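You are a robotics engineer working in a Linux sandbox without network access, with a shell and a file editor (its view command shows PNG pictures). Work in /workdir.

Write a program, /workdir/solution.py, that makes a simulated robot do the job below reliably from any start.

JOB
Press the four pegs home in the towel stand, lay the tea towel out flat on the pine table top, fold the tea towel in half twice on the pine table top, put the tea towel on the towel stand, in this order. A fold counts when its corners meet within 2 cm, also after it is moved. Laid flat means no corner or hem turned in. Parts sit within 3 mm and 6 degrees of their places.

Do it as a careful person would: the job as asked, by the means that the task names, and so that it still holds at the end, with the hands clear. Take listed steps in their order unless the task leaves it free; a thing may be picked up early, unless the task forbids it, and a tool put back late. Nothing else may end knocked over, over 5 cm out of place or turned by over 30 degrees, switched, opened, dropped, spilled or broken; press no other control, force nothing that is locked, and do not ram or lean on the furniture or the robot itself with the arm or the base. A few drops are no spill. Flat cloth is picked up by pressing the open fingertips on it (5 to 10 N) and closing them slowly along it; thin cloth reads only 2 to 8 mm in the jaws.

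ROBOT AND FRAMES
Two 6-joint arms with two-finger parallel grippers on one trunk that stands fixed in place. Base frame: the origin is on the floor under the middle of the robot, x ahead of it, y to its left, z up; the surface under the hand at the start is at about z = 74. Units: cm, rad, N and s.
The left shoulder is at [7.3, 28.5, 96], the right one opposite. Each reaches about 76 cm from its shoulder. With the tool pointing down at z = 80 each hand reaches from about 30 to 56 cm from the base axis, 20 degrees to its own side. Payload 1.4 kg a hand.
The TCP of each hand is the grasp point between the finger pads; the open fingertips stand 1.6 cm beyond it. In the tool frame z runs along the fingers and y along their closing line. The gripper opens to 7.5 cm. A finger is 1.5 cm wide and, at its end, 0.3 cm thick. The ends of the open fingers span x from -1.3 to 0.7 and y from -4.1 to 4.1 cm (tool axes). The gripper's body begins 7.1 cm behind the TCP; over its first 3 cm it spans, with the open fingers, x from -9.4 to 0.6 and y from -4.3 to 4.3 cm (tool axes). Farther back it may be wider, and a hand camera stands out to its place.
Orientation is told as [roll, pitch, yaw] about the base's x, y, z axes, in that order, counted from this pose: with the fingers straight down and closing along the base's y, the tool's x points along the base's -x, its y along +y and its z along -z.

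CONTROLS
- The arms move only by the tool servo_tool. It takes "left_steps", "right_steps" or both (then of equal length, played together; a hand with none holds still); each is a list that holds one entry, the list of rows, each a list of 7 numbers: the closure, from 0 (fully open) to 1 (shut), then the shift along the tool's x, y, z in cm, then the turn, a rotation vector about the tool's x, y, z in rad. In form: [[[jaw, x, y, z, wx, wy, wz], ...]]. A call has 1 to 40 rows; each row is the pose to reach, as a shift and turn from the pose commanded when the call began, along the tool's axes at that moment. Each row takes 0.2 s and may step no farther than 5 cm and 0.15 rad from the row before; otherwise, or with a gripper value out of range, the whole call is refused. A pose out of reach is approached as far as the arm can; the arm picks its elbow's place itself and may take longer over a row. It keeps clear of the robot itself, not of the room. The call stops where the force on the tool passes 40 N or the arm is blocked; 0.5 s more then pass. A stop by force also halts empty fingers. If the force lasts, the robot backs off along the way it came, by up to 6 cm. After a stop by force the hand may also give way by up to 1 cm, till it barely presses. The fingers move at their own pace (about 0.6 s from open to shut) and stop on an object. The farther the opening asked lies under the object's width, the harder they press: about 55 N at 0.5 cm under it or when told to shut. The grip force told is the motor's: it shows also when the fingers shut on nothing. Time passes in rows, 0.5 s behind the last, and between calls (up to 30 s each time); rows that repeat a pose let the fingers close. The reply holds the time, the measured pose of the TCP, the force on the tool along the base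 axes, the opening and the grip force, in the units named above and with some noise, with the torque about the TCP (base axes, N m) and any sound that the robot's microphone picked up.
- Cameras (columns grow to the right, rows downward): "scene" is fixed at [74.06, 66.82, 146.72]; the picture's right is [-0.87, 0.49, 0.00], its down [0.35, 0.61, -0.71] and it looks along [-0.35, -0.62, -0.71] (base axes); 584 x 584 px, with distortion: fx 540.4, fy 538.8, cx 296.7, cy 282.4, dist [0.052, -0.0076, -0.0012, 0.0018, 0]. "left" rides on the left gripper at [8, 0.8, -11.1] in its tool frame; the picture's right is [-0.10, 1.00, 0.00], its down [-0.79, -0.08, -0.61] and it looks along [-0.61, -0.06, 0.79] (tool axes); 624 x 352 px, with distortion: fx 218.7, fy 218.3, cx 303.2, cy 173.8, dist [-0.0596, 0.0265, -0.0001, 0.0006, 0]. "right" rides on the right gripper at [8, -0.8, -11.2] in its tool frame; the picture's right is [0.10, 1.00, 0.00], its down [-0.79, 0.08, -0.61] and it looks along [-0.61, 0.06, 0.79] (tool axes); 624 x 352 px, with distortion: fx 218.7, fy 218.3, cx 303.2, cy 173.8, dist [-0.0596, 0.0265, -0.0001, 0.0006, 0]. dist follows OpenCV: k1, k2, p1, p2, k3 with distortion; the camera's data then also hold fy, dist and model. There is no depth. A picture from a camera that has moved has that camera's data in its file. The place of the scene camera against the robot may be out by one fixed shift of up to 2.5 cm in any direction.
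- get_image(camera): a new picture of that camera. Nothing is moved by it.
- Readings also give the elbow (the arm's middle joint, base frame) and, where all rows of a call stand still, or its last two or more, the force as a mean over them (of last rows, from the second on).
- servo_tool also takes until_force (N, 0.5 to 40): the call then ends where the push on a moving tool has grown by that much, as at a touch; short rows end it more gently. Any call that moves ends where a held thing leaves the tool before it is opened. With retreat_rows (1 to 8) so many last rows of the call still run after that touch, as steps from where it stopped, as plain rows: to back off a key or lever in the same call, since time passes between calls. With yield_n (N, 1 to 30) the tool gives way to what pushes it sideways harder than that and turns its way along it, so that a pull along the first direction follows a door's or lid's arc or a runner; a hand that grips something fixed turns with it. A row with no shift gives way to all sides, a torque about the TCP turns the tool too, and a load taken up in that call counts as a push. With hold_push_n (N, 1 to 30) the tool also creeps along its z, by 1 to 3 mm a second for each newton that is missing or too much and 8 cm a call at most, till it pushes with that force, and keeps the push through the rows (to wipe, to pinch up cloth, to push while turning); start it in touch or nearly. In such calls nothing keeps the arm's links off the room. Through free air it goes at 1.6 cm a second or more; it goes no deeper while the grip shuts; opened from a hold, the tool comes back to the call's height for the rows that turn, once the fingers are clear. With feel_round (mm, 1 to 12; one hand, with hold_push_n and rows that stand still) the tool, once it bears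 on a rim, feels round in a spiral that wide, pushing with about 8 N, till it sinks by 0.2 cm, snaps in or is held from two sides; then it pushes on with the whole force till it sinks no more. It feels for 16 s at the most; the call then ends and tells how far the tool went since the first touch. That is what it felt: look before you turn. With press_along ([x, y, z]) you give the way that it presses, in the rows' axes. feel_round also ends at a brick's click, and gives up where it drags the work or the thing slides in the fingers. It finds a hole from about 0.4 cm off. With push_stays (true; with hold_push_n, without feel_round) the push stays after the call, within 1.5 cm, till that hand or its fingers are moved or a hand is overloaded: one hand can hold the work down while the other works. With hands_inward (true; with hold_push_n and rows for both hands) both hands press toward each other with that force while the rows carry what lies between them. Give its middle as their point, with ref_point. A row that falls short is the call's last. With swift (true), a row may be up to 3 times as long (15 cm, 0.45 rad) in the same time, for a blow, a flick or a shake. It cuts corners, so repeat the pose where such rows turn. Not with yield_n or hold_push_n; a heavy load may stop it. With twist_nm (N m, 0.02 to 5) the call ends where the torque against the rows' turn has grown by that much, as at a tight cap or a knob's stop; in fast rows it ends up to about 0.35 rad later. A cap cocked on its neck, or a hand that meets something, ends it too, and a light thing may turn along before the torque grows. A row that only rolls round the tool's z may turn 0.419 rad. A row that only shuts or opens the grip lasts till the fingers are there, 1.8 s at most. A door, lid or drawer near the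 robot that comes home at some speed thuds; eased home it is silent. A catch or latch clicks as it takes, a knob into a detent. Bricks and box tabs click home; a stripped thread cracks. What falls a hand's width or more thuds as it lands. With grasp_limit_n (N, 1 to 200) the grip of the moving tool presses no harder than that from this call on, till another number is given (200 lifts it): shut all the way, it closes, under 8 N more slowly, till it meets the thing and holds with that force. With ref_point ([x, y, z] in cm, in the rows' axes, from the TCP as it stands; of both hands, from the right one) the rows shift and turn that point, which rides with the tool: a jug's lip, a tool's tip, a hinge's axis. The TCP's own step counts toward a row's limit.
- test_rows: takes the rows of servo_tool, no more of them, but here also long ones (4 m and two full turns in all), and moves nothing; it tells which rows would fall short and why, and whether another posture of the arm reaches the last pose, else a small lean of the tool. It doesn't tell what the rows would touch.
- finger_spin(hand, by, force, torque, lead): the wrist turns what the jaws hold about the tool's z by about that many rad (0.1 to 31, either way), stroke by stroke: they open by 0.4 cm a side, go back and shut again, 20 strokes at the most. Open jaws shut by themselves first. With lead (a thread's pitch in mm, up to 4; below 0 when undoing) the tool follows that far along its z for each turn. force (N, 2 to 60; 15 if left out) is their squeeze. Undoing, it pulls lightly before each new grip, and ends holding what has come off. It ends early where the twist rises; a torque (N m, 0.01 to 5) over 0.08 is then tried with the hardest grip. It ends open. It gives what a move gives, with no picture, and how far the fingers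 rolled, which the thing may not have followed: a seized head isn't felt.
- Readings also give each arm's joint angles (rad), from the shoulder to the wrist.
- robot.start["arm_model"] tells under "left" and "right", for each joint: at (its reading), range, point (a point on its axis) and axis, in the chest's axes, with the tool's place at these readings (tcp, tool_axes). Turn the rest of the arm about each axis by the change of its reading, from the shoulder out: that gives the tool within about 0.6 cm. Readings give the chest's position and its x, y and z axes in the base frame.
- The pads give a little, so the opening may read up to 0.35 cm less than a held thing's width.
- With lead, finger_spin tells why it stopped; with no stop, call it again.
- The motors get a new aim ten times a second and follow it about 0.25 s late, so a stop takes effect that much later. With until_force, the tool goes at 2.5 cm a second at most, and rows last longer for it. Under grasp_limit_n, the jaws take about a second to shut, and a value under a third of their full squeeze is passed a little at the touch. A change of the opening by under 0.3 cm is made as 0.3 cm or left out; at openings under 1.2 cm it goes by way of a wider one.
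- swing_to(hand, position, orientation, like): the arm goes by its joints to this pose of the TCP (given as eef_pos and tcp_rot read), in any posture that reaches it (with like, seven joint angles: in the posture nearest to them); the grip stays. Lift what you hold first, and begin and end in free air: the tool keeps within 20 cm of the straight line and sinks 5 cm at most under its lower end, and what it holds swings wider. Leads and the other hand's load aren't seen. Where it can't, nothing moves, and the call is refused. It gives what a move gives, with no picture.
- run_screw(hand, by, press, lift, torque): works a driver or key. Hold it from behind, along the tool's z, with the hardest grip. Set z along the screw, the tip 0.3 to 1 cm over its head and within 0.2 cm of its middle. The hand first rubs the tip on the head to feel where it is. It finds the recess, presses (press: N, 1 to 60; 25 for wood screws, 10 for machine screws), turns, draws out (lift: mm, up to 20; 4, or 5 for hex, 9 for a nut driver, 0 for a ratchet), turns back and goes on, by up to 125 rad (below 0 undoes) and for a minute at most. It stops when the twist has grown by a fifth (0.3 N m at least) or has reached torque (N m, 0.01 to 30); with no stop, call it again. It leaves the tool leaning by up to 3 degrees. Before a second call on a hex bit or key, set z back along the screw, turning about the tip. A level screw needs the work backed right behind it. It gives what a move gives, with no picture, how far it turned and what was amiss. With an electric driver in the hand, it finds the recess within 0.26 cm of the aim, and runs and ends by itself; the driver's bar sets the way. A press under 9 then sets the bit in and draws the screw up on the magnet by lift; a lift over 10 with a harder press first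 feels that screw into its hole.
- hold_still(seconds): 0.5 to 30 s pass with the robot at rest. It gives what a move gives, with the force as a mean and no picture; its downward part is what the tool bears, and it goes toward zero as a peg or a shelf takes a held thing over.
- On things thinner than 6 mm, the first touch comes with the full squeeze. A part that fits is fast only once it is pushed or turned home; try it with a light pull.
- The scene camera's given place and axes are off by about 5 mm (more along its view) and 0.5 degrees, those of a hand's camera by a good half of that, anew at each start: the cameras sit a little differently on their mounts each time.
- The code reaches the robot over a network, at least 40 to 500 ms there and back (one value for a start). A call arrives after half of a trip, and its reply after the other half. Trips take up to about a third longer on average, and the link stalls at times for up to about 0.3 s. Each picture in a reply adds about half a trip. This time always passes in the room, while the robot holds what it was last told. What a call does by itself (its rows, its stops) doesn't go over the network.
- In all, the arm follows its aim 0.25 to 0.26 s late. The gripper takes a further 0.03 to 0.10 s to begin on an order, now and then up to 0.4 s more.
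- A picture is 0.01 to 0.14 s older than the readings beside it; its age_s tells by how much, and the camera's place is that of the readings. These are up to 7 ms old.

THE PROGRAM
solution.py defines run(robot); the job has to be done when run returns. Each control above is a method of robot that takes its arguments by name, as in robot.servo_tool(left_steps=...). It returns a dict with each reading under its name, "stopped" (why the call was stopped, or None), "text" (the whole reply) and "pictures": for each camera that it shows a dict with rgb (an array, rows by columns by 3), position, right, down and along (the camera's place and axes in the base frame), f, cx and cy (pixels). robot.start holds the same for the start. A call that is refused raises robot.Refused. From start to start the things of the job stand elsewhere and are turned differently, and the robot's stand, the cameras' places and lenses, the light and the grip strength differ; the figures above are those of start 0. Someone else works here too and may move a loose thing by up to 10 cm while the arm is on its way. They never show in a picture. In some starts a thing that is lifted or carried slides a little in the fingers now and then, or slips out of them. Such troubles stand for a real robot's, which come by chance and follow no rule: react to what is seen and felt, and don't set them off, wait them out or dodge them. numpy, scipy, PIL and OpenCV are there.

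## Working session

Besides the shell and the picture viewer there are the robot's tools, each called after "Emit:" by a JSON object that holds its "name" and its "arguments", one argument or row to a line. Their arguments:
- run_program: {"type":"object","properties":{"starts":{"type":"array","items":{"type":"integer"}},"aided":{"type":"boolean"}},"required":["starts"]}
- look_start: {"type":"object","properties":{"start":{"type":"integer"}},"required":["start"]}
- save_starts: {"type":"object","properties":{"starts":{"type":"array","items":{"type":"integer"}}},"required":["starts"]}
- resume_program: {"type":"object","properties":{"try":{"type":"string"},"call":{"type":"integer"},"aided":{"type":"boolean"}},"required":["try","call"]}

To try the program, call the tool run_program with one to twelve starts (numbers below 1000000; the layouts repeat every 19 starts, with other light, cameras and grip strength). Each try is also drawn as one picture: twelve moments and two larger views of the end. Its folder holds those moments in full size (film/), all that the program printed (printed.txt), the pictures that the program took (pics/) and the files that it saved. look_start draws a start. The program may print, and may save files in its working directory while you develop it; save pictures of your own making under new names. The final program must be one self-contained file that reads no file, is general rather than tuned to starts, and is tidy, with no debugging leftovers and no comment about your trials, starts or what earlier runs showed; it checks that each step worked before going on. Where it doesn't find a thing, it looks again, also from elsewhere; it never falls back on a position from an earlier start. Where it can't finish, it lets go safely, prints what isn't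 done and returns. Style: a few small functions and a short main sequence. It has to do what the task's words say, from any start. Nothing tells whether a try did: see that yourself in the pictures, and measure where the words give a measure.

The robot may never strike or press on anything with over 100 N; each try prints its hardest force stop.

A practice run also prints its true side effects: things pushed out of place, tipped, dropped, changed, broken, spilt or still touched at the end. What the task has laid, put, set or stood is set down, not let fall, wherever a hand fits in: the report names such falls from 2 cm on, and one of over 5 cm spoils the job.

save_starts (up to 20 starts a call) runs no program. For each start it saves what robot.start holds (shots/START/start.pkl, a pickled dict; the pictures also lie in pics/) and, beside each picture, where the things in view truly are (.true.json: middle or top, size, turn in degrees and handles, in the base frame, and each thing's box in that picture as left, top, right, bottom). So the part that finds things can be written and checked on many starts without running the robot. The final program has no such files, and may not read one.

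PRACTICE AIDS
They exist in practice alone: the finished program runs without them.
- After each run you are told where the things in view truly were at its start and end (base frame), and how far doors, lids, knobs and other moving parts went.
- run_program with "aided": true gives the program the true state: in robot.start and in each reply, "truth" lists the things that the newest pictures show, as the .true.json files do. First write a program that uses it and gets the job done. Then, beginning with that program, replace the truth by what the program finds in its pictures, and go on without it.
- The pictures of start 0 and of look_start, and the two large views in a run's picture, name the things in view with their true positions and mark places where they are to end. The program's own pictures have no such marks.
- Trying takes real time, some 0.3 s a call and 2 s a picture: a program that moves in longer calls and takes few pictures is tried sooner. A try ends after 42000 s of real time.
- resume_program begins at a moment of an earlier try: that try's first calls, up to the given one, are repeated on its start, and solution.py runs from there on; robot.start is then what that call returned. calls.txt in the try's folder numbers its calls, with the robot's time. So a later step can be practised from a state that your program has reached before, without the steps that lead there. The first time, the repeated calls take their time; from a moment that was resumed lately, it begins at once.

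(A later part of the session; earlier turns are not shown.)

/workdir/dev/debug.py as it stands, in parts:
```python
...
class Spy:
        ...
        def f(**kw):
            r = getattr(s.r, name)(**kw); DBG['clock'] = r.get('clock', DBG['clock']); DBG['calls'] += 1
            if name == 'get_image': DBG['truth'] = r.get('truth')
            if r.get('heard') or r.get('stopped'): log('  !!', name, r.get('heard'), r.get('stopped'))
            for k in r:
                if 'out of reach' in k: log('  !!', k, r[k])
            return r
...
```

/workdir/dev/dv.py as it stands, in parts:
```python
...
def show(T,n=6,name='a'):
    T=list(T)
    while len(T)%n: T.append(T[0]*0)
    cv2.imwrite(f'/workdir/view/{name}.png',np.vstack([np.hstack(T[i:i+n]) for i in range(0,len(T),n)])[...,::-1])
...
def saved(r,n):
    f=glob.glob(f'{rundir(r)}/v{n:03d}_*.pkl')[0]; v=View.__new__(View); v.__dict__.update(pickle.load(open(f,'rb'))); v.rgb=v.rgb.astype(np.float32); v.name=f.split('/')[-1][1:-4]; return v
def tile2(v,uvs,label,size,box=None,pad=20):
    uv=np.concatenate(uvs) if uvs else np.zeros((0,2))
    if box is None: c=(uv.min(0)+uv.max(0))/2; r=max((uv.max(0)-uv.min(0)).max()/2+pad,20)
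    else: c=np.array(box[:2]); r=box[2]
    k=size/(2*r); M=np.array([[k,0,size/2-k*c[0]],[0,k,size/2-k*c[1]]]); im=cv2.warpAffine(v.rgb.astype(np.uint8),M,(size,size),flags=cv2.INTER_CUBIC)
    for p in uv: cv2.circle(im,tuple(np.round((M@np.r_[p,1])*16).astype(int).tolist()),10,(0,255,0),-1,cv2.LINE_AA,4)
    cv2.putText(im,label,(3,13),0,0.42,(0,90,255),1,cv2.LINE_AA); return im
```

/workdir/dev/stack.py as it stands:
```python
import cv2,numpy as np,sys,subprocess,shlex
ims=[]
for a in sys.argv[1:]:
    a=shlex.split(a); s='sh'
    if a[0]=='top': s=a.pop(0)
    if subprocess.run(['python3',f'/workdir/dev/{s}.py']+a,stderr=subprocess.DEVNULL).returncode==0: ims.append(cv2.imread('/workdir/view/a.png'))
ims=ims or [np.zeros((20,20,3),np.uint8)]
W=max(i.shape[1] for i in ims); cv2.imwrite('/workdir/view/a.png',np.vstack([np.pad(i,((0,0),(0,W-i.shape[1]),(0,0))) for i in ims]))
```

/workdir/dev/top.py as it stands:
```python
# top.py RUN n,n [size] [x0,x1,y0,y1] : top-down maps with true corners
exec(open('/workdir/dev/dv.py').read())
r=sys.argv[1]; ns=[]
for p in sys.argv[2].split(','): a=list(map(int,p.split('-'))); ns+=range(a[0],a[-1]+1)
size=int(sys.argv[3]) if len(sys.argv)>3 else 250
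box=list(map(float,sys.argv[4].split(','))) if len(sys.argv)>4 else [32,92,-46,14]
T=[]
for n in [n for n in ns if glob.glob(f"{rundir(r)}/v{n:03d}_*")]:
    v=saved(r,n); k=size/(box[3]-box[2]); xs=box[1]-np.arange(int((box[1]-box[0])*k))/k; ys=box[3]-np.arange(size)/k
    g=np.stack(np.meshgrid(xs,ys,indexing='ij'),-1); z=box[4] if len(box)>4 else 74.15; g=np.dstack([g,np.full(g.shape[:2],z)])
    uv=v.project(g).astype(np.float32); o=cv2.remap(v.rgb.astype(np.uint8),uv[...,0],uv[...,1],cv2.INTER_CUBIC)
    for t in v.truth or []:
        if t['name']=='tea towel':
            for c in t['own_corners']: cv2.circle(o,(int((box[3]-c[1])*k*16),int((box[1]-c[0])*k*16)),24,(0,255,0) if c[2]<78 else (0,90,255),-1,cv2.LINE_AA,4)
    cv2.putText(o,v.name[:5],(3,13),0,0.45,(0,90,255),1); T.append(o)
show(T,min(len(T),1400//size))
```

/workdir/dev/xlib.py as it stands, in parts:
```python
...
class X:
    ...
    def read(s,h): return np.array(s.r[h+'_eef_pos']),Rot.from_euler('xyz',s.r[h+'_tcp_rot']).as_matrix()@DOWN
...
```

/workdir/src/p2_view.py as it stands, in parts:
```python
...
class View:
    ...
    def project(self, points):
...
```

Emit:
{"name": "run_program", "arguments": {
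  "starts": [1,3,5,6,7,15],
  "aided": true
}}

```text
start 1: the program ran to its end; ended at 97 s after 57 calls; force stops 0; side effects: tea towel is still touched; picture: runs/028_start1/film.png
truly, at the start (base frame, cm): towel stand middle [51.6, 34.0, 74.8], turned -111.0 degrees; pine peg middle [37.6, -23.8, 77.4], turned -94.0 degrees; pine peg middle [37.2, -29.0, 77.4], turned -94.0 degrees; pine peg middle [36.9, -34.2, 77.4], turned -94.0 degrees; pine peg middle [36.5, -39.4, 77.4], turned -94.0 degrees; tea towel middle [58.4, -30.1, 75.2], its own corners [[44.1, -16.2, 74.1], [46.0, -40.5, 74.1], [71.2, -42.8, 74.1], [70.9, -19.5, 74.1]], 48% lying open; pine table top top [69.5, 40.0, 74.0], turned -90.0 degrees; towel stand top [51.6, 34.0, 75.7], turned -111.0 degrees; peg tray middle [37.1, -31.6, 74.6], turned -94.0 degrees
truly, at the end (base frame, cm): towel stand middle [51.6, 34.0, 74.8], turned -111.0 degrees; pine peg middle [37.6, -23.8, 77.4], turned -94.0 degrees; pine peg middle [37.2, -29.0, 77.4], turned -94.0 degrees; pine peg middle [36.9, -34.2, 77.4], turned -94.0 degrees; pine peg middle [36.5, -39.4, 77.4], turned -94.0 degrees; tea towel middle [58.2, -30.3, 75.2], its own corners [[43.9, -15.7, 74.1], [47.2, -40.3, 78.6], [71.2, -42.8, 74.1], [70.9, -19.5, 74.1]], 50% lying open; pine table top top [69.5, 40.0, 74.0], turned -90.0 degrees; towel stand top [51.6, 34.0, 75.7], turned -111.0 degrees; peg tray middle [37.1, -31.6, 74.6], turned -94.0 degrees
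real s 196

start 3: the program ran to its end; ended at 278 s after 171 calls; force stops 0; side effects: none; picture: runs/028_start3/film.png
truly, at the start (base frame, cm): towel stand middle [51.1, 34.1, 74.8], turned -65.0 degrees; pine peg middle [35.9, -23.3, 77.4], turned -89.0 degrees; pine peg middle [36.0, -28.5, 77.4], turned -89.0 degrees; pine peg middle [36.1, -33.7, 77.4], turned -89.0 degrees; pine peg middle [36.2, -38.9, 77.4], turned -89.0 degrees; tea towel middle [58.4, -30.0, 75.2], its own corners [[44.1, -16.1, 74.1], [46.0, -40.4, 74.1], [71.2, -42.7, 74.1], [70.9, -19.5, 74.1]], 48% lying open; pine table top top [69.5, 40.0, 74.0], turned -90.0 degrees; towel stand top [51.1, 34.1, 75.7], turned -65.0 degrees; peg tray middle [36.1, -31.1, 74.6], turned -89.0 degrees
truly, at the end (base frame, cm): towel stand middle [51.1, 34.1, 74.8], turned -65.0 degrees; pine peg middle [36.1, -33.7, 77.4], turned -89.0 degrees; pine peg middle [36.2, -38.9, 77.4], turned -89.0 degrees; tea towel middle [53.6, -24.9, 75.0], its own corners [[43.4, -5.4, 74.7], [64.0, -21.1, 74.1], [66.2, -41.9, 74.1], [66.7, -17.9, 74.1]], 40% lying open; pine table top top [69.5, 40.0, 74.0], turned -90.0 degrees; towel stand top [51.1, 34.1, 75.7], turned -65.0 degrees; peg tray middle [36.1, -31.1, 74.6], turned -89.0 degrees
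RecursionError: maximum recursion depth exceeded
real s 743

start 5: the program ran to its end; ended at 258 s after 153 calls; force stops 0; side effects: tea towel is still touched; picture: runs/028_start5/film.png
truly, at the start (base frame, cm): towel stand middle [49.5, 34.2, 74.8], turned -69.0 degrees; pine peg middle [38.3, -23.5, 77.4], turned -93.0 degrees; pine peg middle [38.0, -28.7, 77.4], turned -93.0 degrees; pine peg middle [37.7, -33.9, 77.4], turned -93.0 degrees; pine peg middle [37.4, -39.1, 77.4], turned -93.0 degrees; tea towel middle [58.4, -30.1, 75.2], its own corners [[44.1, -16.2, 74.1], [46.0, -40.5, 74.1], [71.2, -42.8, 74.1], [70.9, -19.5, 74.1]], 48% lying open; pine table top top [69.5, 40.0, 74.0], turned -90.0 degrees; towel stand top [49.5, 34.2, 75.7], turned -69.0 degrees; peg tray middle [37.8, -31.3, 74.6], turned -93.0 degrees
truly, at the end (base frame, cm): towel stand middle [49.5, 34.2, 74.8], turned -69.0 degrees; pine peg middle [38.3, -23.5, 77.4], turned -93.0 degrees; pine peg middle [38.0, -28.7, 77.4], turned -93.0 degrees; pine peg middle [37.7, -33.9, 77.4], turned -93.0 degrees; pine peg middle [37.4, -39.1, 77.4], turned -93.0 degrees; tea towel middle [53.6, -24.1, 74.9], its own corners [[41.4, -4.9, 80.1], [61.6, -22.4, 74.3], [63.8, -37.7, 74.1], [71.4, -21.7, 74.4]], 43% lying open; pine table top top [69.5, 40.0, 74.0], turned -90.0 degrees; towel stand top [49.5, 34.2, 75.7], turned -69.0 degrees; peg tray middle [37.8, -31.3, 74.6], turned -93.0 degrees
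RecursionError: maximum recursion depth exceeded
real s 687

start 6: the program ran to its end; ended at 337 s after 184 calls; force stops 0; side effects: none; picture: runs/028_start6/film.png
truly, at the start (base frame, cm): towel stand middle [50.0, 33.9, 74.8], turned -97.0 degrees; pine peg middle [35.8, -19.5, 77.4], turned -89.0 degrees; pine peg middle [35.9, -24.7, 77.4], turned -89.0 degrees; pine peg middle [36.0, -29.9, 77.4], turned -89.0 degrees; pine peg middle [36.0, -35.1, 77.4], turned -89.0 degrees; tea towel middle [58.4, -30.1, 75.2], its own corners [[44.1, -16.2, 74.1], [46.0, -40.5, 74.1], [71.2, -42.8, 74.1], [70.9, -19.5, 74.1]], 48% lying open; pine table top top [69.5, 40.0, 74.0], turned -90.0 degrees; towel stand top [50.0, 33.9, 75.7], turned -97.0 degrees; peg tray middle [35.9, -27.3, 74.6], turned -89.0 degrees
truly, at the end (base frame, cm): towel stand middle [50.0, 33.9, 74.8], turned -97.0 degrees; pine peg middle [35.8, -19.5, 77.4], turned -89.0 degrees; pine peg middle [35.9, -24.7, 77.4], turned -89.0 degrees; pine peg middle [36.0, -29.9, 77.4], turned -89.0 degrees; pine peg middle [36.0, -35.1, 77.4], turned -89.0 degrees; tea towel middle [51.6, -27.4, 74.8], its own corners [[41.1, -5.9, 74.1], [65.0, -20.3, 74.7], [58.8, -38.3, 74.1], [64.7, -27.3, 74.1]], 42% lying open; pine table top top [69.5, 40.0, 74.0], turned -90.0 degrees; towel stand top [50.0, 33.9, 75.7], turned -97.0 degrees; peg tray middle [35.9, -27.3, 74.6], turned -89.0 degrees
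RecursionError: maximum recursion depth exceeded
real s 869

start 7: the program ran to its end; ended at 173 s after 99 calls; force stops 0; side effects: tea towel is still touched; picture: runs/028_start7/film.png
truly, at the start (base frame, cm): towel stand middle [48.9, 41.0, 74.8], turned -74.0 degrees; pine peg middle [37.4, -23.5, 77.4], turned -94.0 degrees; pine peg middle [37.1, -28.7, 77.4], turned -94.0 degrees; pine peg middle [36.8, -33.9, 77.4], turned -94.0 degrees; pine peg middle [36.5, -39.1, 77.4], turned -94.0 degrees; tea towel middle [58.4, -30.1, 75.2], its own corners [[44.1, -16.2, 74.1], [46.0, -40.5, 74.1], [71.2, -42.8, 74.1], [70.9, -19.5, 74.1]], 48% lying open; pine table top top [69.5, 40.0, 74.0], turned -90.0 degrees; towel stand top [48.9, 41.0, 75.7], turned -74.0 degrees; peg tray middle [37.0, -31.3, 74.6], turned -94.0 degrees
truly, at the end (base frame, cm): towel stand middle [48.9, 41.0, 74.8], turned -74.0 degrees; pine peg middle [37.4, -23.5, 77.4], turned -93.0 degrees; pine peg middle [37.1, -28.7, 77.4], turned -94.0 degrees; pine peg middle [36.8, -33.9, 77.4], turned -94.0 degrees; tea towel middle [74.5, -20.0, 103.9], its own corners [[71.7, 0.2, 114.6], [78.3, -29.3, 114.3], [73.9, -36.9, 89.6], [67.1, -12.2, 83.4]], 17% lying open; pine table top top [69.5, 40.0, 74.0], turned -90.0 degrees; towel stand top [48.9, 41.0, 75.7], turned -74.0 degrees
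real s 444

start 15: the program ran to its end; ended at 82 s after 55 calls; force stops 0; side effects: tea towel is still touched; picture: runs/028_start15/film.png
truly, at the start (base frame, cm): towel stand middle [51.7, 41.1, 74.8], turned -104.0 degrees; pine peg middle [36.8, -19.1, 77.4], turned -89.0 degrees; pine peg middle [36.9, -24.3, 77.4], turned -89.0 degrees; pine peg middle [36.9, -29.5, 77.4], turned -89.0 degrees; pine peg middle [37.0, -34.7, 77.4], turned -89.0 degrees; tea towel middle [58.4, -30.1, 75.2], its own corners [[44.1, -16.2, 74.1], [46.0, -40.5, 74.1], [71.2, -42.8, 74.1], [70.9, -19.5, 74.1]], 48% lying open; pine table top top [69.5, 40.0, 74.0], turned -90.0 degrees; towel stand top [51.7, 41.1, 75.7], turned -104.0 degrees; peg tray middle [36.9, -26.9, 74.6], turned -89.0 degrees
truly, at the end (base frame, cm): towel stand middle [51.7, 41.1, 74.8], turned -104.0 degrees; pine peg middle [36.8, -19.1, 77.4], turned -89.0 degrees; pine peg middle [36.9, -24.3, 77.4], turned -89.0 degrees; pine peg middle [36.9, -29.5, 77.4], turned -89.0 degrees; pine peg middle [37.0, -34.7, 77.4], turned -89.0 degrees; tea towel middle [58.2, -30.2, 75.2], its own corners [[43.5, -15.8, 74.1], [46.8, -40.5, 78.5], [71.2, -42.8, 74.1], [70.9, -19.5, 74.1]], 50% lying open; pine table top top [69.5, 40.0, 74.0], turned -90.0 degrees; towel stand top [51.7, 41.1, 75.7], turned -104.0 degrees; peg tray middle [36.9, -26.9, 74.6], turned -89.0 degrees
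real s 159
```

```bash
cd /workdir && cat > dev/an.py <<'E'
import sys,glob,json,numpy as np
D=[dict(json.loads(l),run=f.split('/')[-2]) for r in sys.argv[1].split(',') for f in sorted(glob.glob(f'/workdir/runs/{r}_*/data.jsonl')) for l in open(f)]
P=[d for d in D if d['kind']=='pinch']
if __name__=='__main__':
  for first in (1,0):
    Q=[d for d in P if d['first']==first and d['z0']<3]; print('first',first,len(Q))
    for k in ('arm','inset','gap','bias','force','diag','mode','tiltc','run'):
        for d in Q: d['tiltc']=d['tilt']//12*12
        vals=sorted({d[k] for d in Q})
        if len(vals)>1: print('  ',k,'  '.join(f"{v}:{sum(d['w']>.06 for d in Q if d[k]==v)}/{sum(d[k]==v for d in Q)}" for v in vals))
  for d in D:
    if d['kind']!='pinch': print(d['run'][9:],*[f'{k}={v}' for k,v in d.items() if k not in('kind','run')])
E
python3 dev/an.py 028 | sed 's/, /,/g' | cut -c1-230; grep -h '!!' runs/028_*/log.txt | cut -c1-140
```

```text
first 1 30
   arm left:4/21  right:6/9
   force 5.0:6/14  9.0:2/7  14.0:2/9
   mode fast:3/10  slow:0/5  steps:7/15
   tiltc 0:6/9  24:2/13  36:2/8
   run 028_start1:1/7  028_start15:1/7  028_start3:2/3  028_start5:2/8  028_start6:2/2  028_start7:2/3
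first 0 52
   arm left:19/21  right:18/31
   inset 2.4:10/14  3.4:10/16  4.4:3/6  4.5:10/11  5.5:4/5
   gap -0.6:7/14  1.0:30/38
   bias -2.0:16/18  2.0:13/21  6.0:8/13
   force 5.0:8/14  9.0:12/15  14.0:17/23
   diag 0:28/40  40:9/12
   mode fast:17/22  slow:10/14  steps:10/16
   tiltc 0:20/32  12:6/6  24:11/14
   run 028_start3:10/16  028_start5:9/11  028_start6:12/18  028_start7:6/7
3 h5=33.0 far=[42.79,45.98] fl=25.0 hr=1.2 back=3.0 jaw=0.8 w=[0.15,0.22] open=1.0 top=75.3 length=[39.17,39.44] tipz=[1.55,1.46] cz=[0.1,0.3,0.1,0.1] flop=[-1.8,-2.17] width=[32.16,33.95] n=17
3 h5=33.0 far=[45.76,45.0] fl=10.0 hr=1.2 back=3.0 jaw=0.6 w=[0.18,0.23] open=0.99 top=75.4 length=[39.57,35.63] tipz=[1.82,1.52] cz=[0.1,0.1,0.1,0.1] flop=[-2.11,-1.04] width=[31.29,33.8] n=26
3 h5=39.0 far=[40.39,36.24] fl=40.0 hr=1.8 back=3.0 jaw=0.6 w=[0.26,0.17] open=0.97 top=76.6 length=[38.7,34.45] tipz=[2.33,2.04] cz=[0.1,0.7,0.1,0.1] flop=[-2.13,0.7] width=[27.81,33.76] n=43
3 h5=33.0 far=[43.54,38.79] fl=40.0 hr=1.2 back=3.0 jaw=0.6 w=[0.28,0.23] open=0.95 top=76.1 length=[37.28,30.78] tipz=[1.62,1.33] cz=[0.1,0.3,0.1,0.1] flop=[-3.02,2.36] width=[29.4,33.5] n=56
3 h5=33.0 far=[35.61,20.77] fl=10.0 hr=1.2 back=3.0 jaw=0.8 w=[0.25,0.19] open=0.77 top=77.0 length=[32.7,14.62] tipz=[1.78,1.63] cz=[0.2,1.2,0.1,0.1] flop=[-2.46,5.73] width=[25.29,29.18] n=65
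3 h5=33.0 far=[24.16,26.88] fl=10.0 hr=1.8 back=1.5 jaw=0.8 w=[0.19,0.23] open=0.4 top=78.3 length=[26.45,20.92] tipz=[2.58,2.15] cz=[0.7,0.1,0.1,0.1] flop=[0.19,17.69] width=[25.91,24.01] n=74
5 h5=39.0 far=[43.13,41.78] fl=40.0 hr=1.8 back=1.5 jaw=0.6 w=[0.15,0.21] open=1.0 top=75.3 length=[39.78,38.69] tipz=[1.95,2.05] cz=[1.1,0.1,0.1,0.1] flop=[-1.2,-1.99] width=[32.0,34.11] n=27
5 h5=36.0 far=[44.82,38.42] fl=25.0 hr=1.8 back=1.5 jaw=0.6 w=[0.15,0.23] open=0.99 top=77.0 length=[39.59,34.23] tipz=[2.37,2.05] cz=[0.8,0.4,0.1,0.1] flop=[-1.5,0.33] width=[32.59,33.88] n=36
5 h5=39.0 far=[39.83,26.81] fl=10.0 hr=1.8 back=1.5 jaw=0.8 w=[0.17,0.23] open=0.93 top=76.2 length=[39.85,27.64] tipz=[2.16,2.17] cz=[1.1,0.2,0.1,0.1] flop=[-1.06,2.07] width=[32.59,33.83] n=45
5 h5=33.0 far=[38.12,18.69] fl=40.0 hr=1.8 back=1.5 jaw=0.6 w=[0.15,0.21] open=0.76 top=77.9 length=[39.57,8.35] tipz=[2.11,2.07] cz=[1.1,0.8,0.1,0.1] flop=[-1.58,6.81] width=[31.76,28.11] n=54
5 h5=33.0 far=[23.83,24.11] fl=25.0 hr=1.2 back=3.0 jaw=0.6 w=[0.23,0.15] open=0.43 top=77.8 length=[35.66,15.22] tipz=[1.65,1.38] cz=[1.4,0.7,0.1,0.4] flop=[-1.36,13.94] width=[28.15,16.36] n=63
6 h5=39.0 far=[40.67,39.49] fl=40.0 hr=1.8 back=1.5 jaw=0.6 w=[0.14,0.22] open=1.0 top=75.3 length=[39.56,38.53] tipz=[1.92,2.1] cz=[1.1,0.1,0.1,0.1] flop=[-0.72,-1.85] width=[31.55,34.08] n=15
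6 h5=33.0 far=[43.59,47.17] fl=40.0 hr=1.2 back=3.0 jaw=0.8 w=[0.24,0.19] open=0.99 top=75.6 length=[38.75,37.8] tipz=[2.17,1.22] cz=[0.4,0.1,0.1,0.1] flop=[-4.02,-1.07] width=[28.68,33.94] n=26
6 h5=36.0 far=[45.52,37.7] fl=25.0 hr=1.2 back=1.5 jaw=0.8 w=[0.19,0.26] open=0.98 top=75.6 length=[39.12,34.41] tipz=[1.53,1.22] cz=[0.1,0.1,0.1,0.1] flop=[-1.36,0.27] width=[25.99,33.78] n=37
6 h5=33.0 far=[43.84,29.97] fl=10.0 hr=1.2 back=3.0 jaw=0.8 w=[0.15,0.19] open=0.9 top=76.2 length=[35.99,29.82] tipz=[2.64,1.51] cz=[0.1,0.2,1.1,0.1] flop=[-1.71,0.9] width=[28.1,33.26] n=46
6 h5=33.0 far=[36.09,19.61] fl=10.0 hr=1.2 back=3.0 jaw=0.6 w=[0.27,0.19] open=0.78 top=77.7 length=[33.73,17.22] tipz=[2.04,1.43] cz=[0.4,0.4,0.1,0.1] flop=[-0.48,2.72] width=[27.04,28.57] n=57
6 h5=36.0 far=[17.79,21.99] fl=40.0 hr=1.8 back=3.0 jaw=0.6 w=[0.2,0.19] open=0.56 top=78.1 length=[19.31,17.06] tipz=[2.74,1.79] cz=[0.1,0.3,0.1,0.1] flop=[1.21,9.37] width=[22.86,23.19] n=72
6 h5=39.0 far=[23.55,24.87] fl=10.0 hr=1.8 back=3.0 jaw=0.6 w=[0.2,0.15] open=0.42 top=78.7 length=[31.86,19.05] tipz=[2.99,2.13] cz=[0.1,0.7,0.1,0.1] flop=[-1.89,18.94] width=[27.91,12.48] n=81
7 h5=33.0 far=[29.27,32.04] fl=40.0 hr=1.8 back=1.5 jaw=0.8 w=[0.12,0.2] open=0.88 top=76.8 length=[32.76,33.54] tipz=[1.99,1.84] cz=[0.6,0.1,0.1,0.1] flop=[-3.37,-1.43] width=[31.74,32.34] n=19
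7 h5=36.0 far=[26.59,26.39] fl=25.0 hr=1.2 back=3.0 jaw=0.6 w=[0.2,0.29] open=0.82 top=76.3 length=[27.22,31.61] tipz=[1.96,1.52] cz=[1.2,0.1,0.1,0.1] flop=[-2.0,-4.9] width=[30.6,30.2] n=28
7 h5=36.0 far=[30.68,30.38] fl=25.0 hr=1.2 back=3.0 jaw=0.8 w=[0.17,0.2] open=0.86 top=76.6 length=[34.91,34.0] tipz=[2.13,1.53] cz=[0.5,0.3,0.1,0.1] flop=[-1.85,-2.47] width=[29.58,23.24] n=37
7 text=right hand out of reach,approached as far as the arm can w=[0.2,0.23] n=44
 106.4 c64 p29   !! servo_tool None stopped in row 6 (right hand): the held thing left the tool; the commanded pose is now the measured one
 129.2 c78 p34   !! servo_tool None stopped in row 5 (right hand): the held thing left the tool; the commanded pose is now the measured one
 193.8 c115 p49   !! servo_tool None stopped in row 5 (right hand): the held thing left the tool; the commanded pose is now the measured one
 262.0 c140 p63   !! servo_tool None stopped in row 5 (right hand): the held thing left the tool; the commanded pose is now the measured one
 172.7 c99 p44   !! right hand out of reach, approached as far as the arm can row 3 (row 3: the arm is stretched; short by 0.6 cm and 0.0 ra
```

```bash
cd /workdir && grep -h "no reach" runs/028_start7/log.txt | head -3; grep -h calib runs/028_start{1,15,7}/log.txt | cut -c20-120; sed -n 24,34p runs/028_start7/calls.txt | tr '\n' ';'; echo; python3 - <<'E'
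import sys; sys.argv=['','028']; sys.path.insert(0,'dev'); from an import *
for d in P:
    if d['first'] and d['arm']=='left' and d['run'][9:] in('1','15','5'): print(d['run'][9:],d['pic'],d['n'],d['mode'],d['force'],d['tilt'],d['land'],d['roll'],d['w0'],d['w'],d['hand'])
E
python3 dev/stack.py "028_start1 8,10,12,13,14,15,16,17 170 hand 8" "028_start15 8,10,12,13,14,15,16,17 170 hand 8"
```

```text
  68.5 c37 p15 no reach right [78.63, -30.22, 115.0]
  68.5 c37 p15 no reach right [78.63, -30.22, 115.0]
  96.0 c55 p24 no reach right [78.63, -30.22, 115.0]
ration [52.23, 34.69, -20.53] [[-0.4, -0.29, 0.06], [-0.93, 4.43, 2.64], [2.16, -0.17, -0.16]] [2.27,
ration [52.08, 41.25, -13.59] [[0.02, 0.06, 0.43], [-0.42, -4.15, -0.46], [-0.32, -3.72, 4.24]] [0.34
ration [49.23, 41.27, 16.09] [[0.25, -0.14, 0.39], [0.02, -1.8, -0.51], [1.18, -2.83, -0.44]] [0.73, 
24 38.4 s get_image;25 40.0 s servo_tool;26 41.6 s servo_tool;27 41.8 s get_image;28 43.4 s servo_tool;29 45.1 s servo_tool;30 45.2 s get_image;31 46.8 s servo_tool;32 48.3 s servo_tool;33 48.4 s get_image;34 60.2 s servo_tool;
1 8 10 steps 14.0 30 [-0.39, 0.24, -0.09] 1.88 0.0 0.0 [-0.68, 1.16, -4.13]
1 12 13 slow 5.0 30 [-0.1, 0.13, 0.38] 2.34 0.0 0.0 [-0.53, 1.12, -3.59]
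1 14 15 slow 9.0 30 [-0.29, -0.06, 0.16] 1.99 0.0 0.0 [-0.76, 1.37, -4.39]
1 16 17 steps 5.0 28 [-0.1, 0.11, 0.36] 2.55 0.0 0.0 [-0.73, 1.08, -4.25]
1 18 19 steps 14.0 28 [-0.27, 0.15, -0.08] 1.79 0.0 0.0 [-0.74, 1.02, -4.67]
1 20 21 slow 14.0 28 [-0.37, 0.27, -0.07] 1.75 0.0 0.0 [-0.74, 1.25, -4.48]
15 8 10 steps 9.0 38 [-0.21, 0.27, 0.34] 2.33 0.0 0.0 [-0.72, 1.08, -3.73]
15 12 13 steps 9.0 38 [-0.33, 0.35, 0.35] 1.89 0.0 0.0 [-0.6, 0.98, -3.76]
15 14 15 steps 14.0 36 [-0.11, 0.63, 0.19] 1.31 0.0 0.0 [-0.71, 1.0, -3.76]
15 16 17 slow 5.0 36 [-0.11, 0.11, 0.41] 2.27 0.0 0.0 [-0.65, 1.37, -4.17]
15 18 19 fast 5.0 36 [-0.17, 0.1, 0.45] 2.33 0.0 0.0 [-0.85, 1.08, -3.86]
15 20 21 fast 14.0 36 [-0.31, 0.51, 0.19] 1.69 0.0 0.0 [-0.48, 1.17, -3.67]
5 8 10 fast 9.0 32 [-0.24, -0.13, 0.54] 2.1 0.0 0.0 [-0.87, 1.4, -4.41]
5 12 14 steps 14.0 30 [-0.22, -0.1, 0.38] 1.84 0.0 0.0 [-0.77, 1.51, -4.73]
5 16 17 steps 9.0 30 [-0.19, -0.13, 0.54] 2.06 0.0 0.0 [-0.96, 1.04, -4.33]
5 18 19 slow 5.0 30 [-0.04, -0.07, 0.75] 2.31 0.0 0.0 [-0.65, 1.35, -4.25]
5 20 21 fast 5.0 30 [-0.17, -0.15, 0.77] 2.29 0.0 0.0 [-0.62, 1.9, -4.0]
5 22 23 fast 9.0 30 [-0.26, -0.12, 0.55] 1.93 0.13 0.15 [-0.36, 0.73, 0.37]
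```

View /workdir/view/a.png

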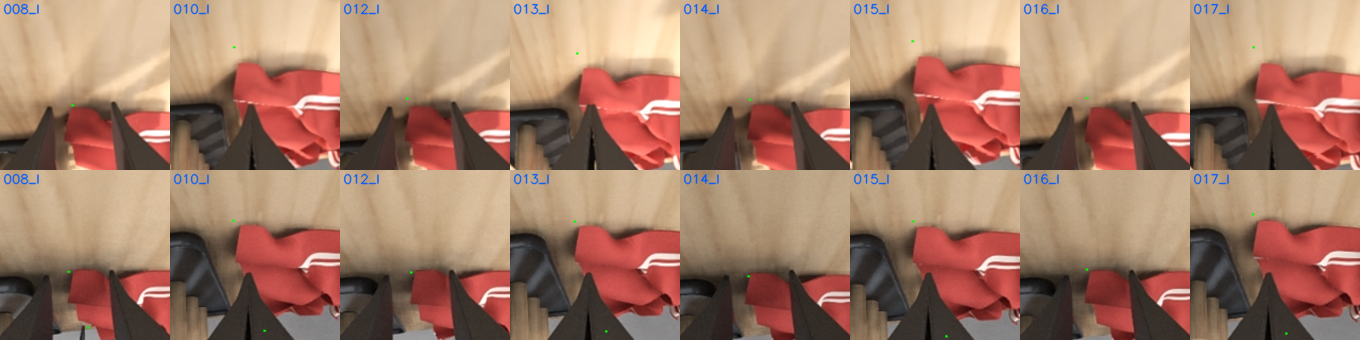

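```bash
cd /workdir && python3 - <<'E'
import sys; sys.argv=['','028']; sys.path.insert(0,'dev'); from an import *
for arm in ('left','right'):
  print(arm)
  for d in sorted(P,key=lambda d:(d['gap'],d['inset'],d['diag'])):
    lays=[x for x in D if x['kind']=='lay' and x['run']==d['run'] and x['n']<d['n']]
    if d['arm']==arm and (not lays or lays[-1]['open']>0.96 or arm=='left' and lays[-1]['open']>0.8) and not(d['first'] and arm=='left' and d['w']<.05): print(' ',d['run'][9:],d['n'],'F'*d['first'],'in',d['inset'],'g',d['gap'],'dg',d['diag'],'b',d['bias'],'f',d['force'],'t',d['tilt'],d['mode'],d['w0'],d['w'],np.round(d['hand'],1).tolist())
E
```

```text
left
  6 30  in 3.4 g -0.6 dg 0 b 2.0 f 5.0 t 4 fast 0.0 0.0 [-3.3, 1.7, -3.9]
  7 41  in 4.4 g -0.6 dg 0 b 6.0 f 9.0 t 8 fast 0.0 0.0 [-2.9, 0.1, -4.2]
  6 19  in 5.5 g -0.6 dg 40 b 2.0 f 14.0 t 24 steps 0.26 0.26 [-0.8, 0.3, -0.8]
  3 21  in 2.4 g 1.0 dg 0 b 2.0 f 9.0 t 24 fast 0.19 0.19 [0.1, 0.9, -0.5]
  5 31  in 2.4 g 1.0 dg 0 b -2.0 f 9.0 t 10 fast 0.15 0.15 [0.0, 1.5, 0.2]
  5 40  in 2.4 g 1.0 dg 0 b 2.0 f 9.0 t 6 steps 0.19 0.19 [-0.2, 0.3, 0.9]
  5 49  in 2.4 g 1.0 dg 0 b -2.0 f 14.0 t 8 fast 0.48 0.15 [-0.2, 1.0, 0.8]
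  6 41  in 2.4 g 1.0 dg 0 b 6.0 f 5.0 t 10 fast 0.15 0.15 [-0.2, 2.0, 1.7]
  6 50  in 2.4 g 1.0 dg 0 b 6.0 f 5.0 t 14 slow 0.27 0.27 [-0.0, 1.8, -1.4]
  7 32  in 2.4 g 1.0 dg 0 b -2.0 f 9.0 t 14 slow 0.59 0.17 [0.0, 2.1, 0.5]
  3 10 F in 2.8 g 1.0 dg 0 b 3.0 f 5.0 t 36 fast 0.16 0.16 [0.0, -0.6, -0.7]
  5 23 F in 2.8 g 1.0 dg 0 b 3.0 f 9.0 t 30 fast 0.13 0.15 [-0.4, 0.7, 0.4]
  6 10 F in 2.8 g 1.0 dg 0 b 3.0 f 5.0 t 32 steps 0.15 0.15 [-0.2, 0.4, -0.4]
  7 10 F in 2.8 g 1.0 dg 0 b 3.0 f 14.0 t 36 fast 0.13 0.13 [0.0, 0.7, 0.3]
  3 30  in 3.4 g 1.0 dg 0 b 2.0 f 9.0 t 8 steps 0.28 0.27 [0.0, 1.3, -0.3]
  3 60  in 3.4 g 1.0 dg 0 b 2.0 f 14.0 t 14 slow 0.66 0.28 [-0.0, 1.0, -0.3]
  6 33  in 3.4 g 1.0 dg 40 b 6.0 f 14.0 t 24 steps 0.24 0.22 [-0.1, 0.0, -0.5]
  3 47  in 4.5 g 1.0 dg 0 b -2.0 f 14.0 t 14 steps 0.77 0.76 [-0.1, 1.1, 0.0]
  7 23  in 4.5 g 1.0 dg 0 b 2.0 f 9.0 t 10 fast 0.21 0.2 [0.2, 1.8, 2.2]
  7 44  in 4.5 g 1.0 dg 0 b -2.0 f 14.0 t 18 steps 0.36 0.22 [-0.0, 1.4, -0.4]
right
  3 33  in 3.4 g -0.6 dg 0 b 2.0 f 14.0 t 24 steps 0.0 0.0 [-1.9, -1.1, -4.1]
  3 50  in 3.4 g -0.6 dg 0 b -2.0 f 14.0 t 0 fast 0.0 0.0 [-2.7, -1.0, -4.0]
  5 32  in 4.4 g -0.6 dg 0 b -2.0 f 14.0 t 24 fast 0.25 0.25 [-0.7, -1.8, -1.6]
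  5 41  in 4.4 g -0.6 dg 0 b -2.0 f 9.0 t 0 steps 0.25 0.25 [-2.5, -0.0, -4.1]
  6 20  in 4.4 g -0.6 dg 0 b -2.0 f 5.0 t 0 steps 0.0 0.0 [-5.6, 0.3, -3.9]
  3 39  in 4.4 g -0.6 dg 40 b 2.0 f 14.0 t 24 fast 0.18 0.17 [-0.0, 0.7, -2.9]
  3 48  in 5.5 g -0.6 dg 0 b 2.0 f 5.0 t 24 steps 0.18 0.0 [-4.5, -0.3, -3.9]
  3 31  in 2.4 g 1.0 dg 0 b 2.0 f 14.0 t 0 steps 0.0 0.0 [-1.7, -0.2, -4.0]
  6 22  in 2.4 g 1.0 dg 0 b -2.0 f 9.0 t 24 fast 0.19 0.19 [-0.0, -1.3, -0.2]
  3 35  in 2.4 g 1.0 dg 40 b 2.0 f 14.0 t 0 fast 0.37 0.0 [-0.6, -0.2, -3.9]
  1 11 F in 2.8 g 1.0 dg 0 b 3.0 f 14.0 t 0 steps 0.31 0.16 [0.2, -1.1, 0.2]
  15 11 F in 2.8 g 1.0 dg 0 b 3.0 f 5.0 t 0 steps 0.32 0.17 [0.0, -1.0, 0.3]
  3 11 F in 2.8 g 1.0 dg 0 b 3.0 f 5.0 t 0 fast 0.0 0.0 [-1.4, -1.5, -3.9]
  3 13 F in 2.8 g 1.0 dg 0 b 3.0 f 9.0 t 0 steps 0.25 0.23 [-0.1, -0.1, 1.4]
  5 11 F in 2.8 g 1.0 dg 0 b 3.0 f 14.0 t 0 fast 0.0 0.0 [-1.1, -0.9, -4.0]
  5 15 F in 2.8 g 1.0 dg 0 b 3.0 f 5.0 t 0 steps 0.21 0.21 [0.0, -0.7, 0.1]
  6 11 F in 2.8 g 1.0 dg 0 b 3.0 f 5.0 t 0 steps 0.24 0.24 [0.1, -0.3, -0.1]
  7 11 F in 2.8 g 1.0 dg 0 b 3.0 f 5.0 t 0 fast 0.05 0.05 [0.2, -1.1, 0.2]
  7 13 F in 2.8 g 1.0 dg 0 b 3.0 f 9.0 t 0 fast 0.0 0.0 [-3.1, -2.4, -3.8]
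  7 15 F in 2.8 g 1.0 dg 0 b 3.0 f 5.0 t 0 steps 0.22 0.2 [0.1, -1.0, 0.3]
  3 37  in 3.4 g 1.0 dg 0 b 6.0 f 5.0 t 24 fast 0.0 0.0 [-0.5, -1.5, -4.1]
  3 52  in 3.4 g 1.0 dg 40 b -2.0 f 9.0 t 24 fast 0.23 0.23 [1.3, -0.2, -2.7]
  3 22  in 4.5 g 1.0 dg 0 b -2.0 f 9.0 t 0 fast 0.24 0.24 [-0.8, -0.1, -1.1]
  6 42  in 4.5 g 1.0 dg 0 b 6.0 f 5.0 t 0 fast 0.19 0.19 [1.1, -4.0, -2.9]
  6 31  in 4.5 g 1.0 dg 40 b -2.0 f 14.0 t 0 fast 0.27 0.26 [0.6, 0.6, -0.5]
```

```bash
cd /workdir && cat > dev/near.py <<'E'
# near.py size run:n:corner ... : zoom on a true corner
exec(open('/workdir/dev/dv.py').read())
size=int(sys.argv[1]); T=[]; half=4.0
for a in sys.argv[2:]:
    if ':' not in a: half=float(a); continue
    r,n,k=a.split(':'); v=saved(r,int(n)); C=np.array([t for t in v.truth if t['name']=='tea towel'][0]['own_corners']); c=C[int(k)]
    T.append(tile2(v,[v.project(C)],r[9:]+' '+v.name[:5],size,(*v.project(c),half*v.focal[0]/((c-v.eye)@v.axes[2]))))
show(T,min(len(T),1400//size))
E
sed -i "s/if a\[0\]=='top'/if a[0] in ('top','near')/" dev/stack.py; A=028_start3; B=028_start5; C=028_start6; python3 dev/stack.py "near 220 $A:16:1 $A:25:1 $B:26:1 $B:35:1 $C:14:1 $C:25:1" "near 220 $A:15:0 $A:24:0 $B:25:0 $B:34:0 $C:13:0 $C:24:0"
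```

```text
(no output)
```

View /workdir/view/a.png

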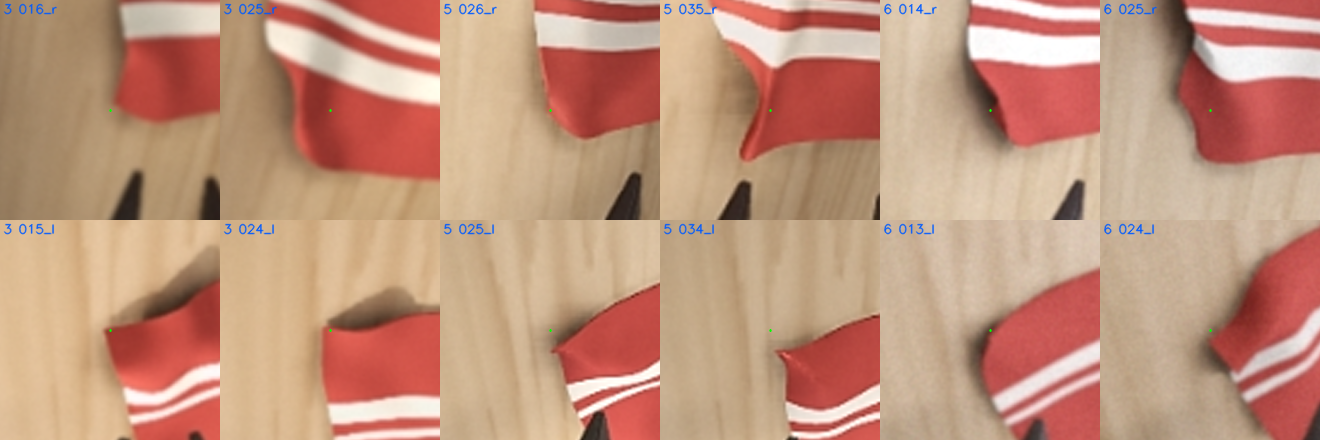

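```bash
cd /workdir
for s in 7 3 5 6; do python3 - $s <<'E'
import sys,json,re
r=f'runs/028_start{sys.argv[1]}'
C=[l.split() for l in open(r+'/calls.txt') if l[0].isdigit()]; t=[float(c[1]) for c in C]
print(sys.argv[1],[round(t[i+1]-t[i],1) for i in range(1,len(t)-1) if t[i]-t[i-1]>6.2 and C[i+1][3]=='servo_tool'][1:])
E
done; python3 dev/stack.py "028_start7 15,16,19,24,25,28 220 table"
```

```text
7 [2.5, 2.7, 2.3, 2.1, 1.8]
3 [2.2, 2.0, 2.0, 2.1]
5 [2.1, 2.1, 1.9, 2.1, 2.1, 2.3, 1.9]
6 [2.4, 2.3, 2.3, 2.0, 2.3, 2.3, 2.3, 2.4, 2.4, 2.3]
```

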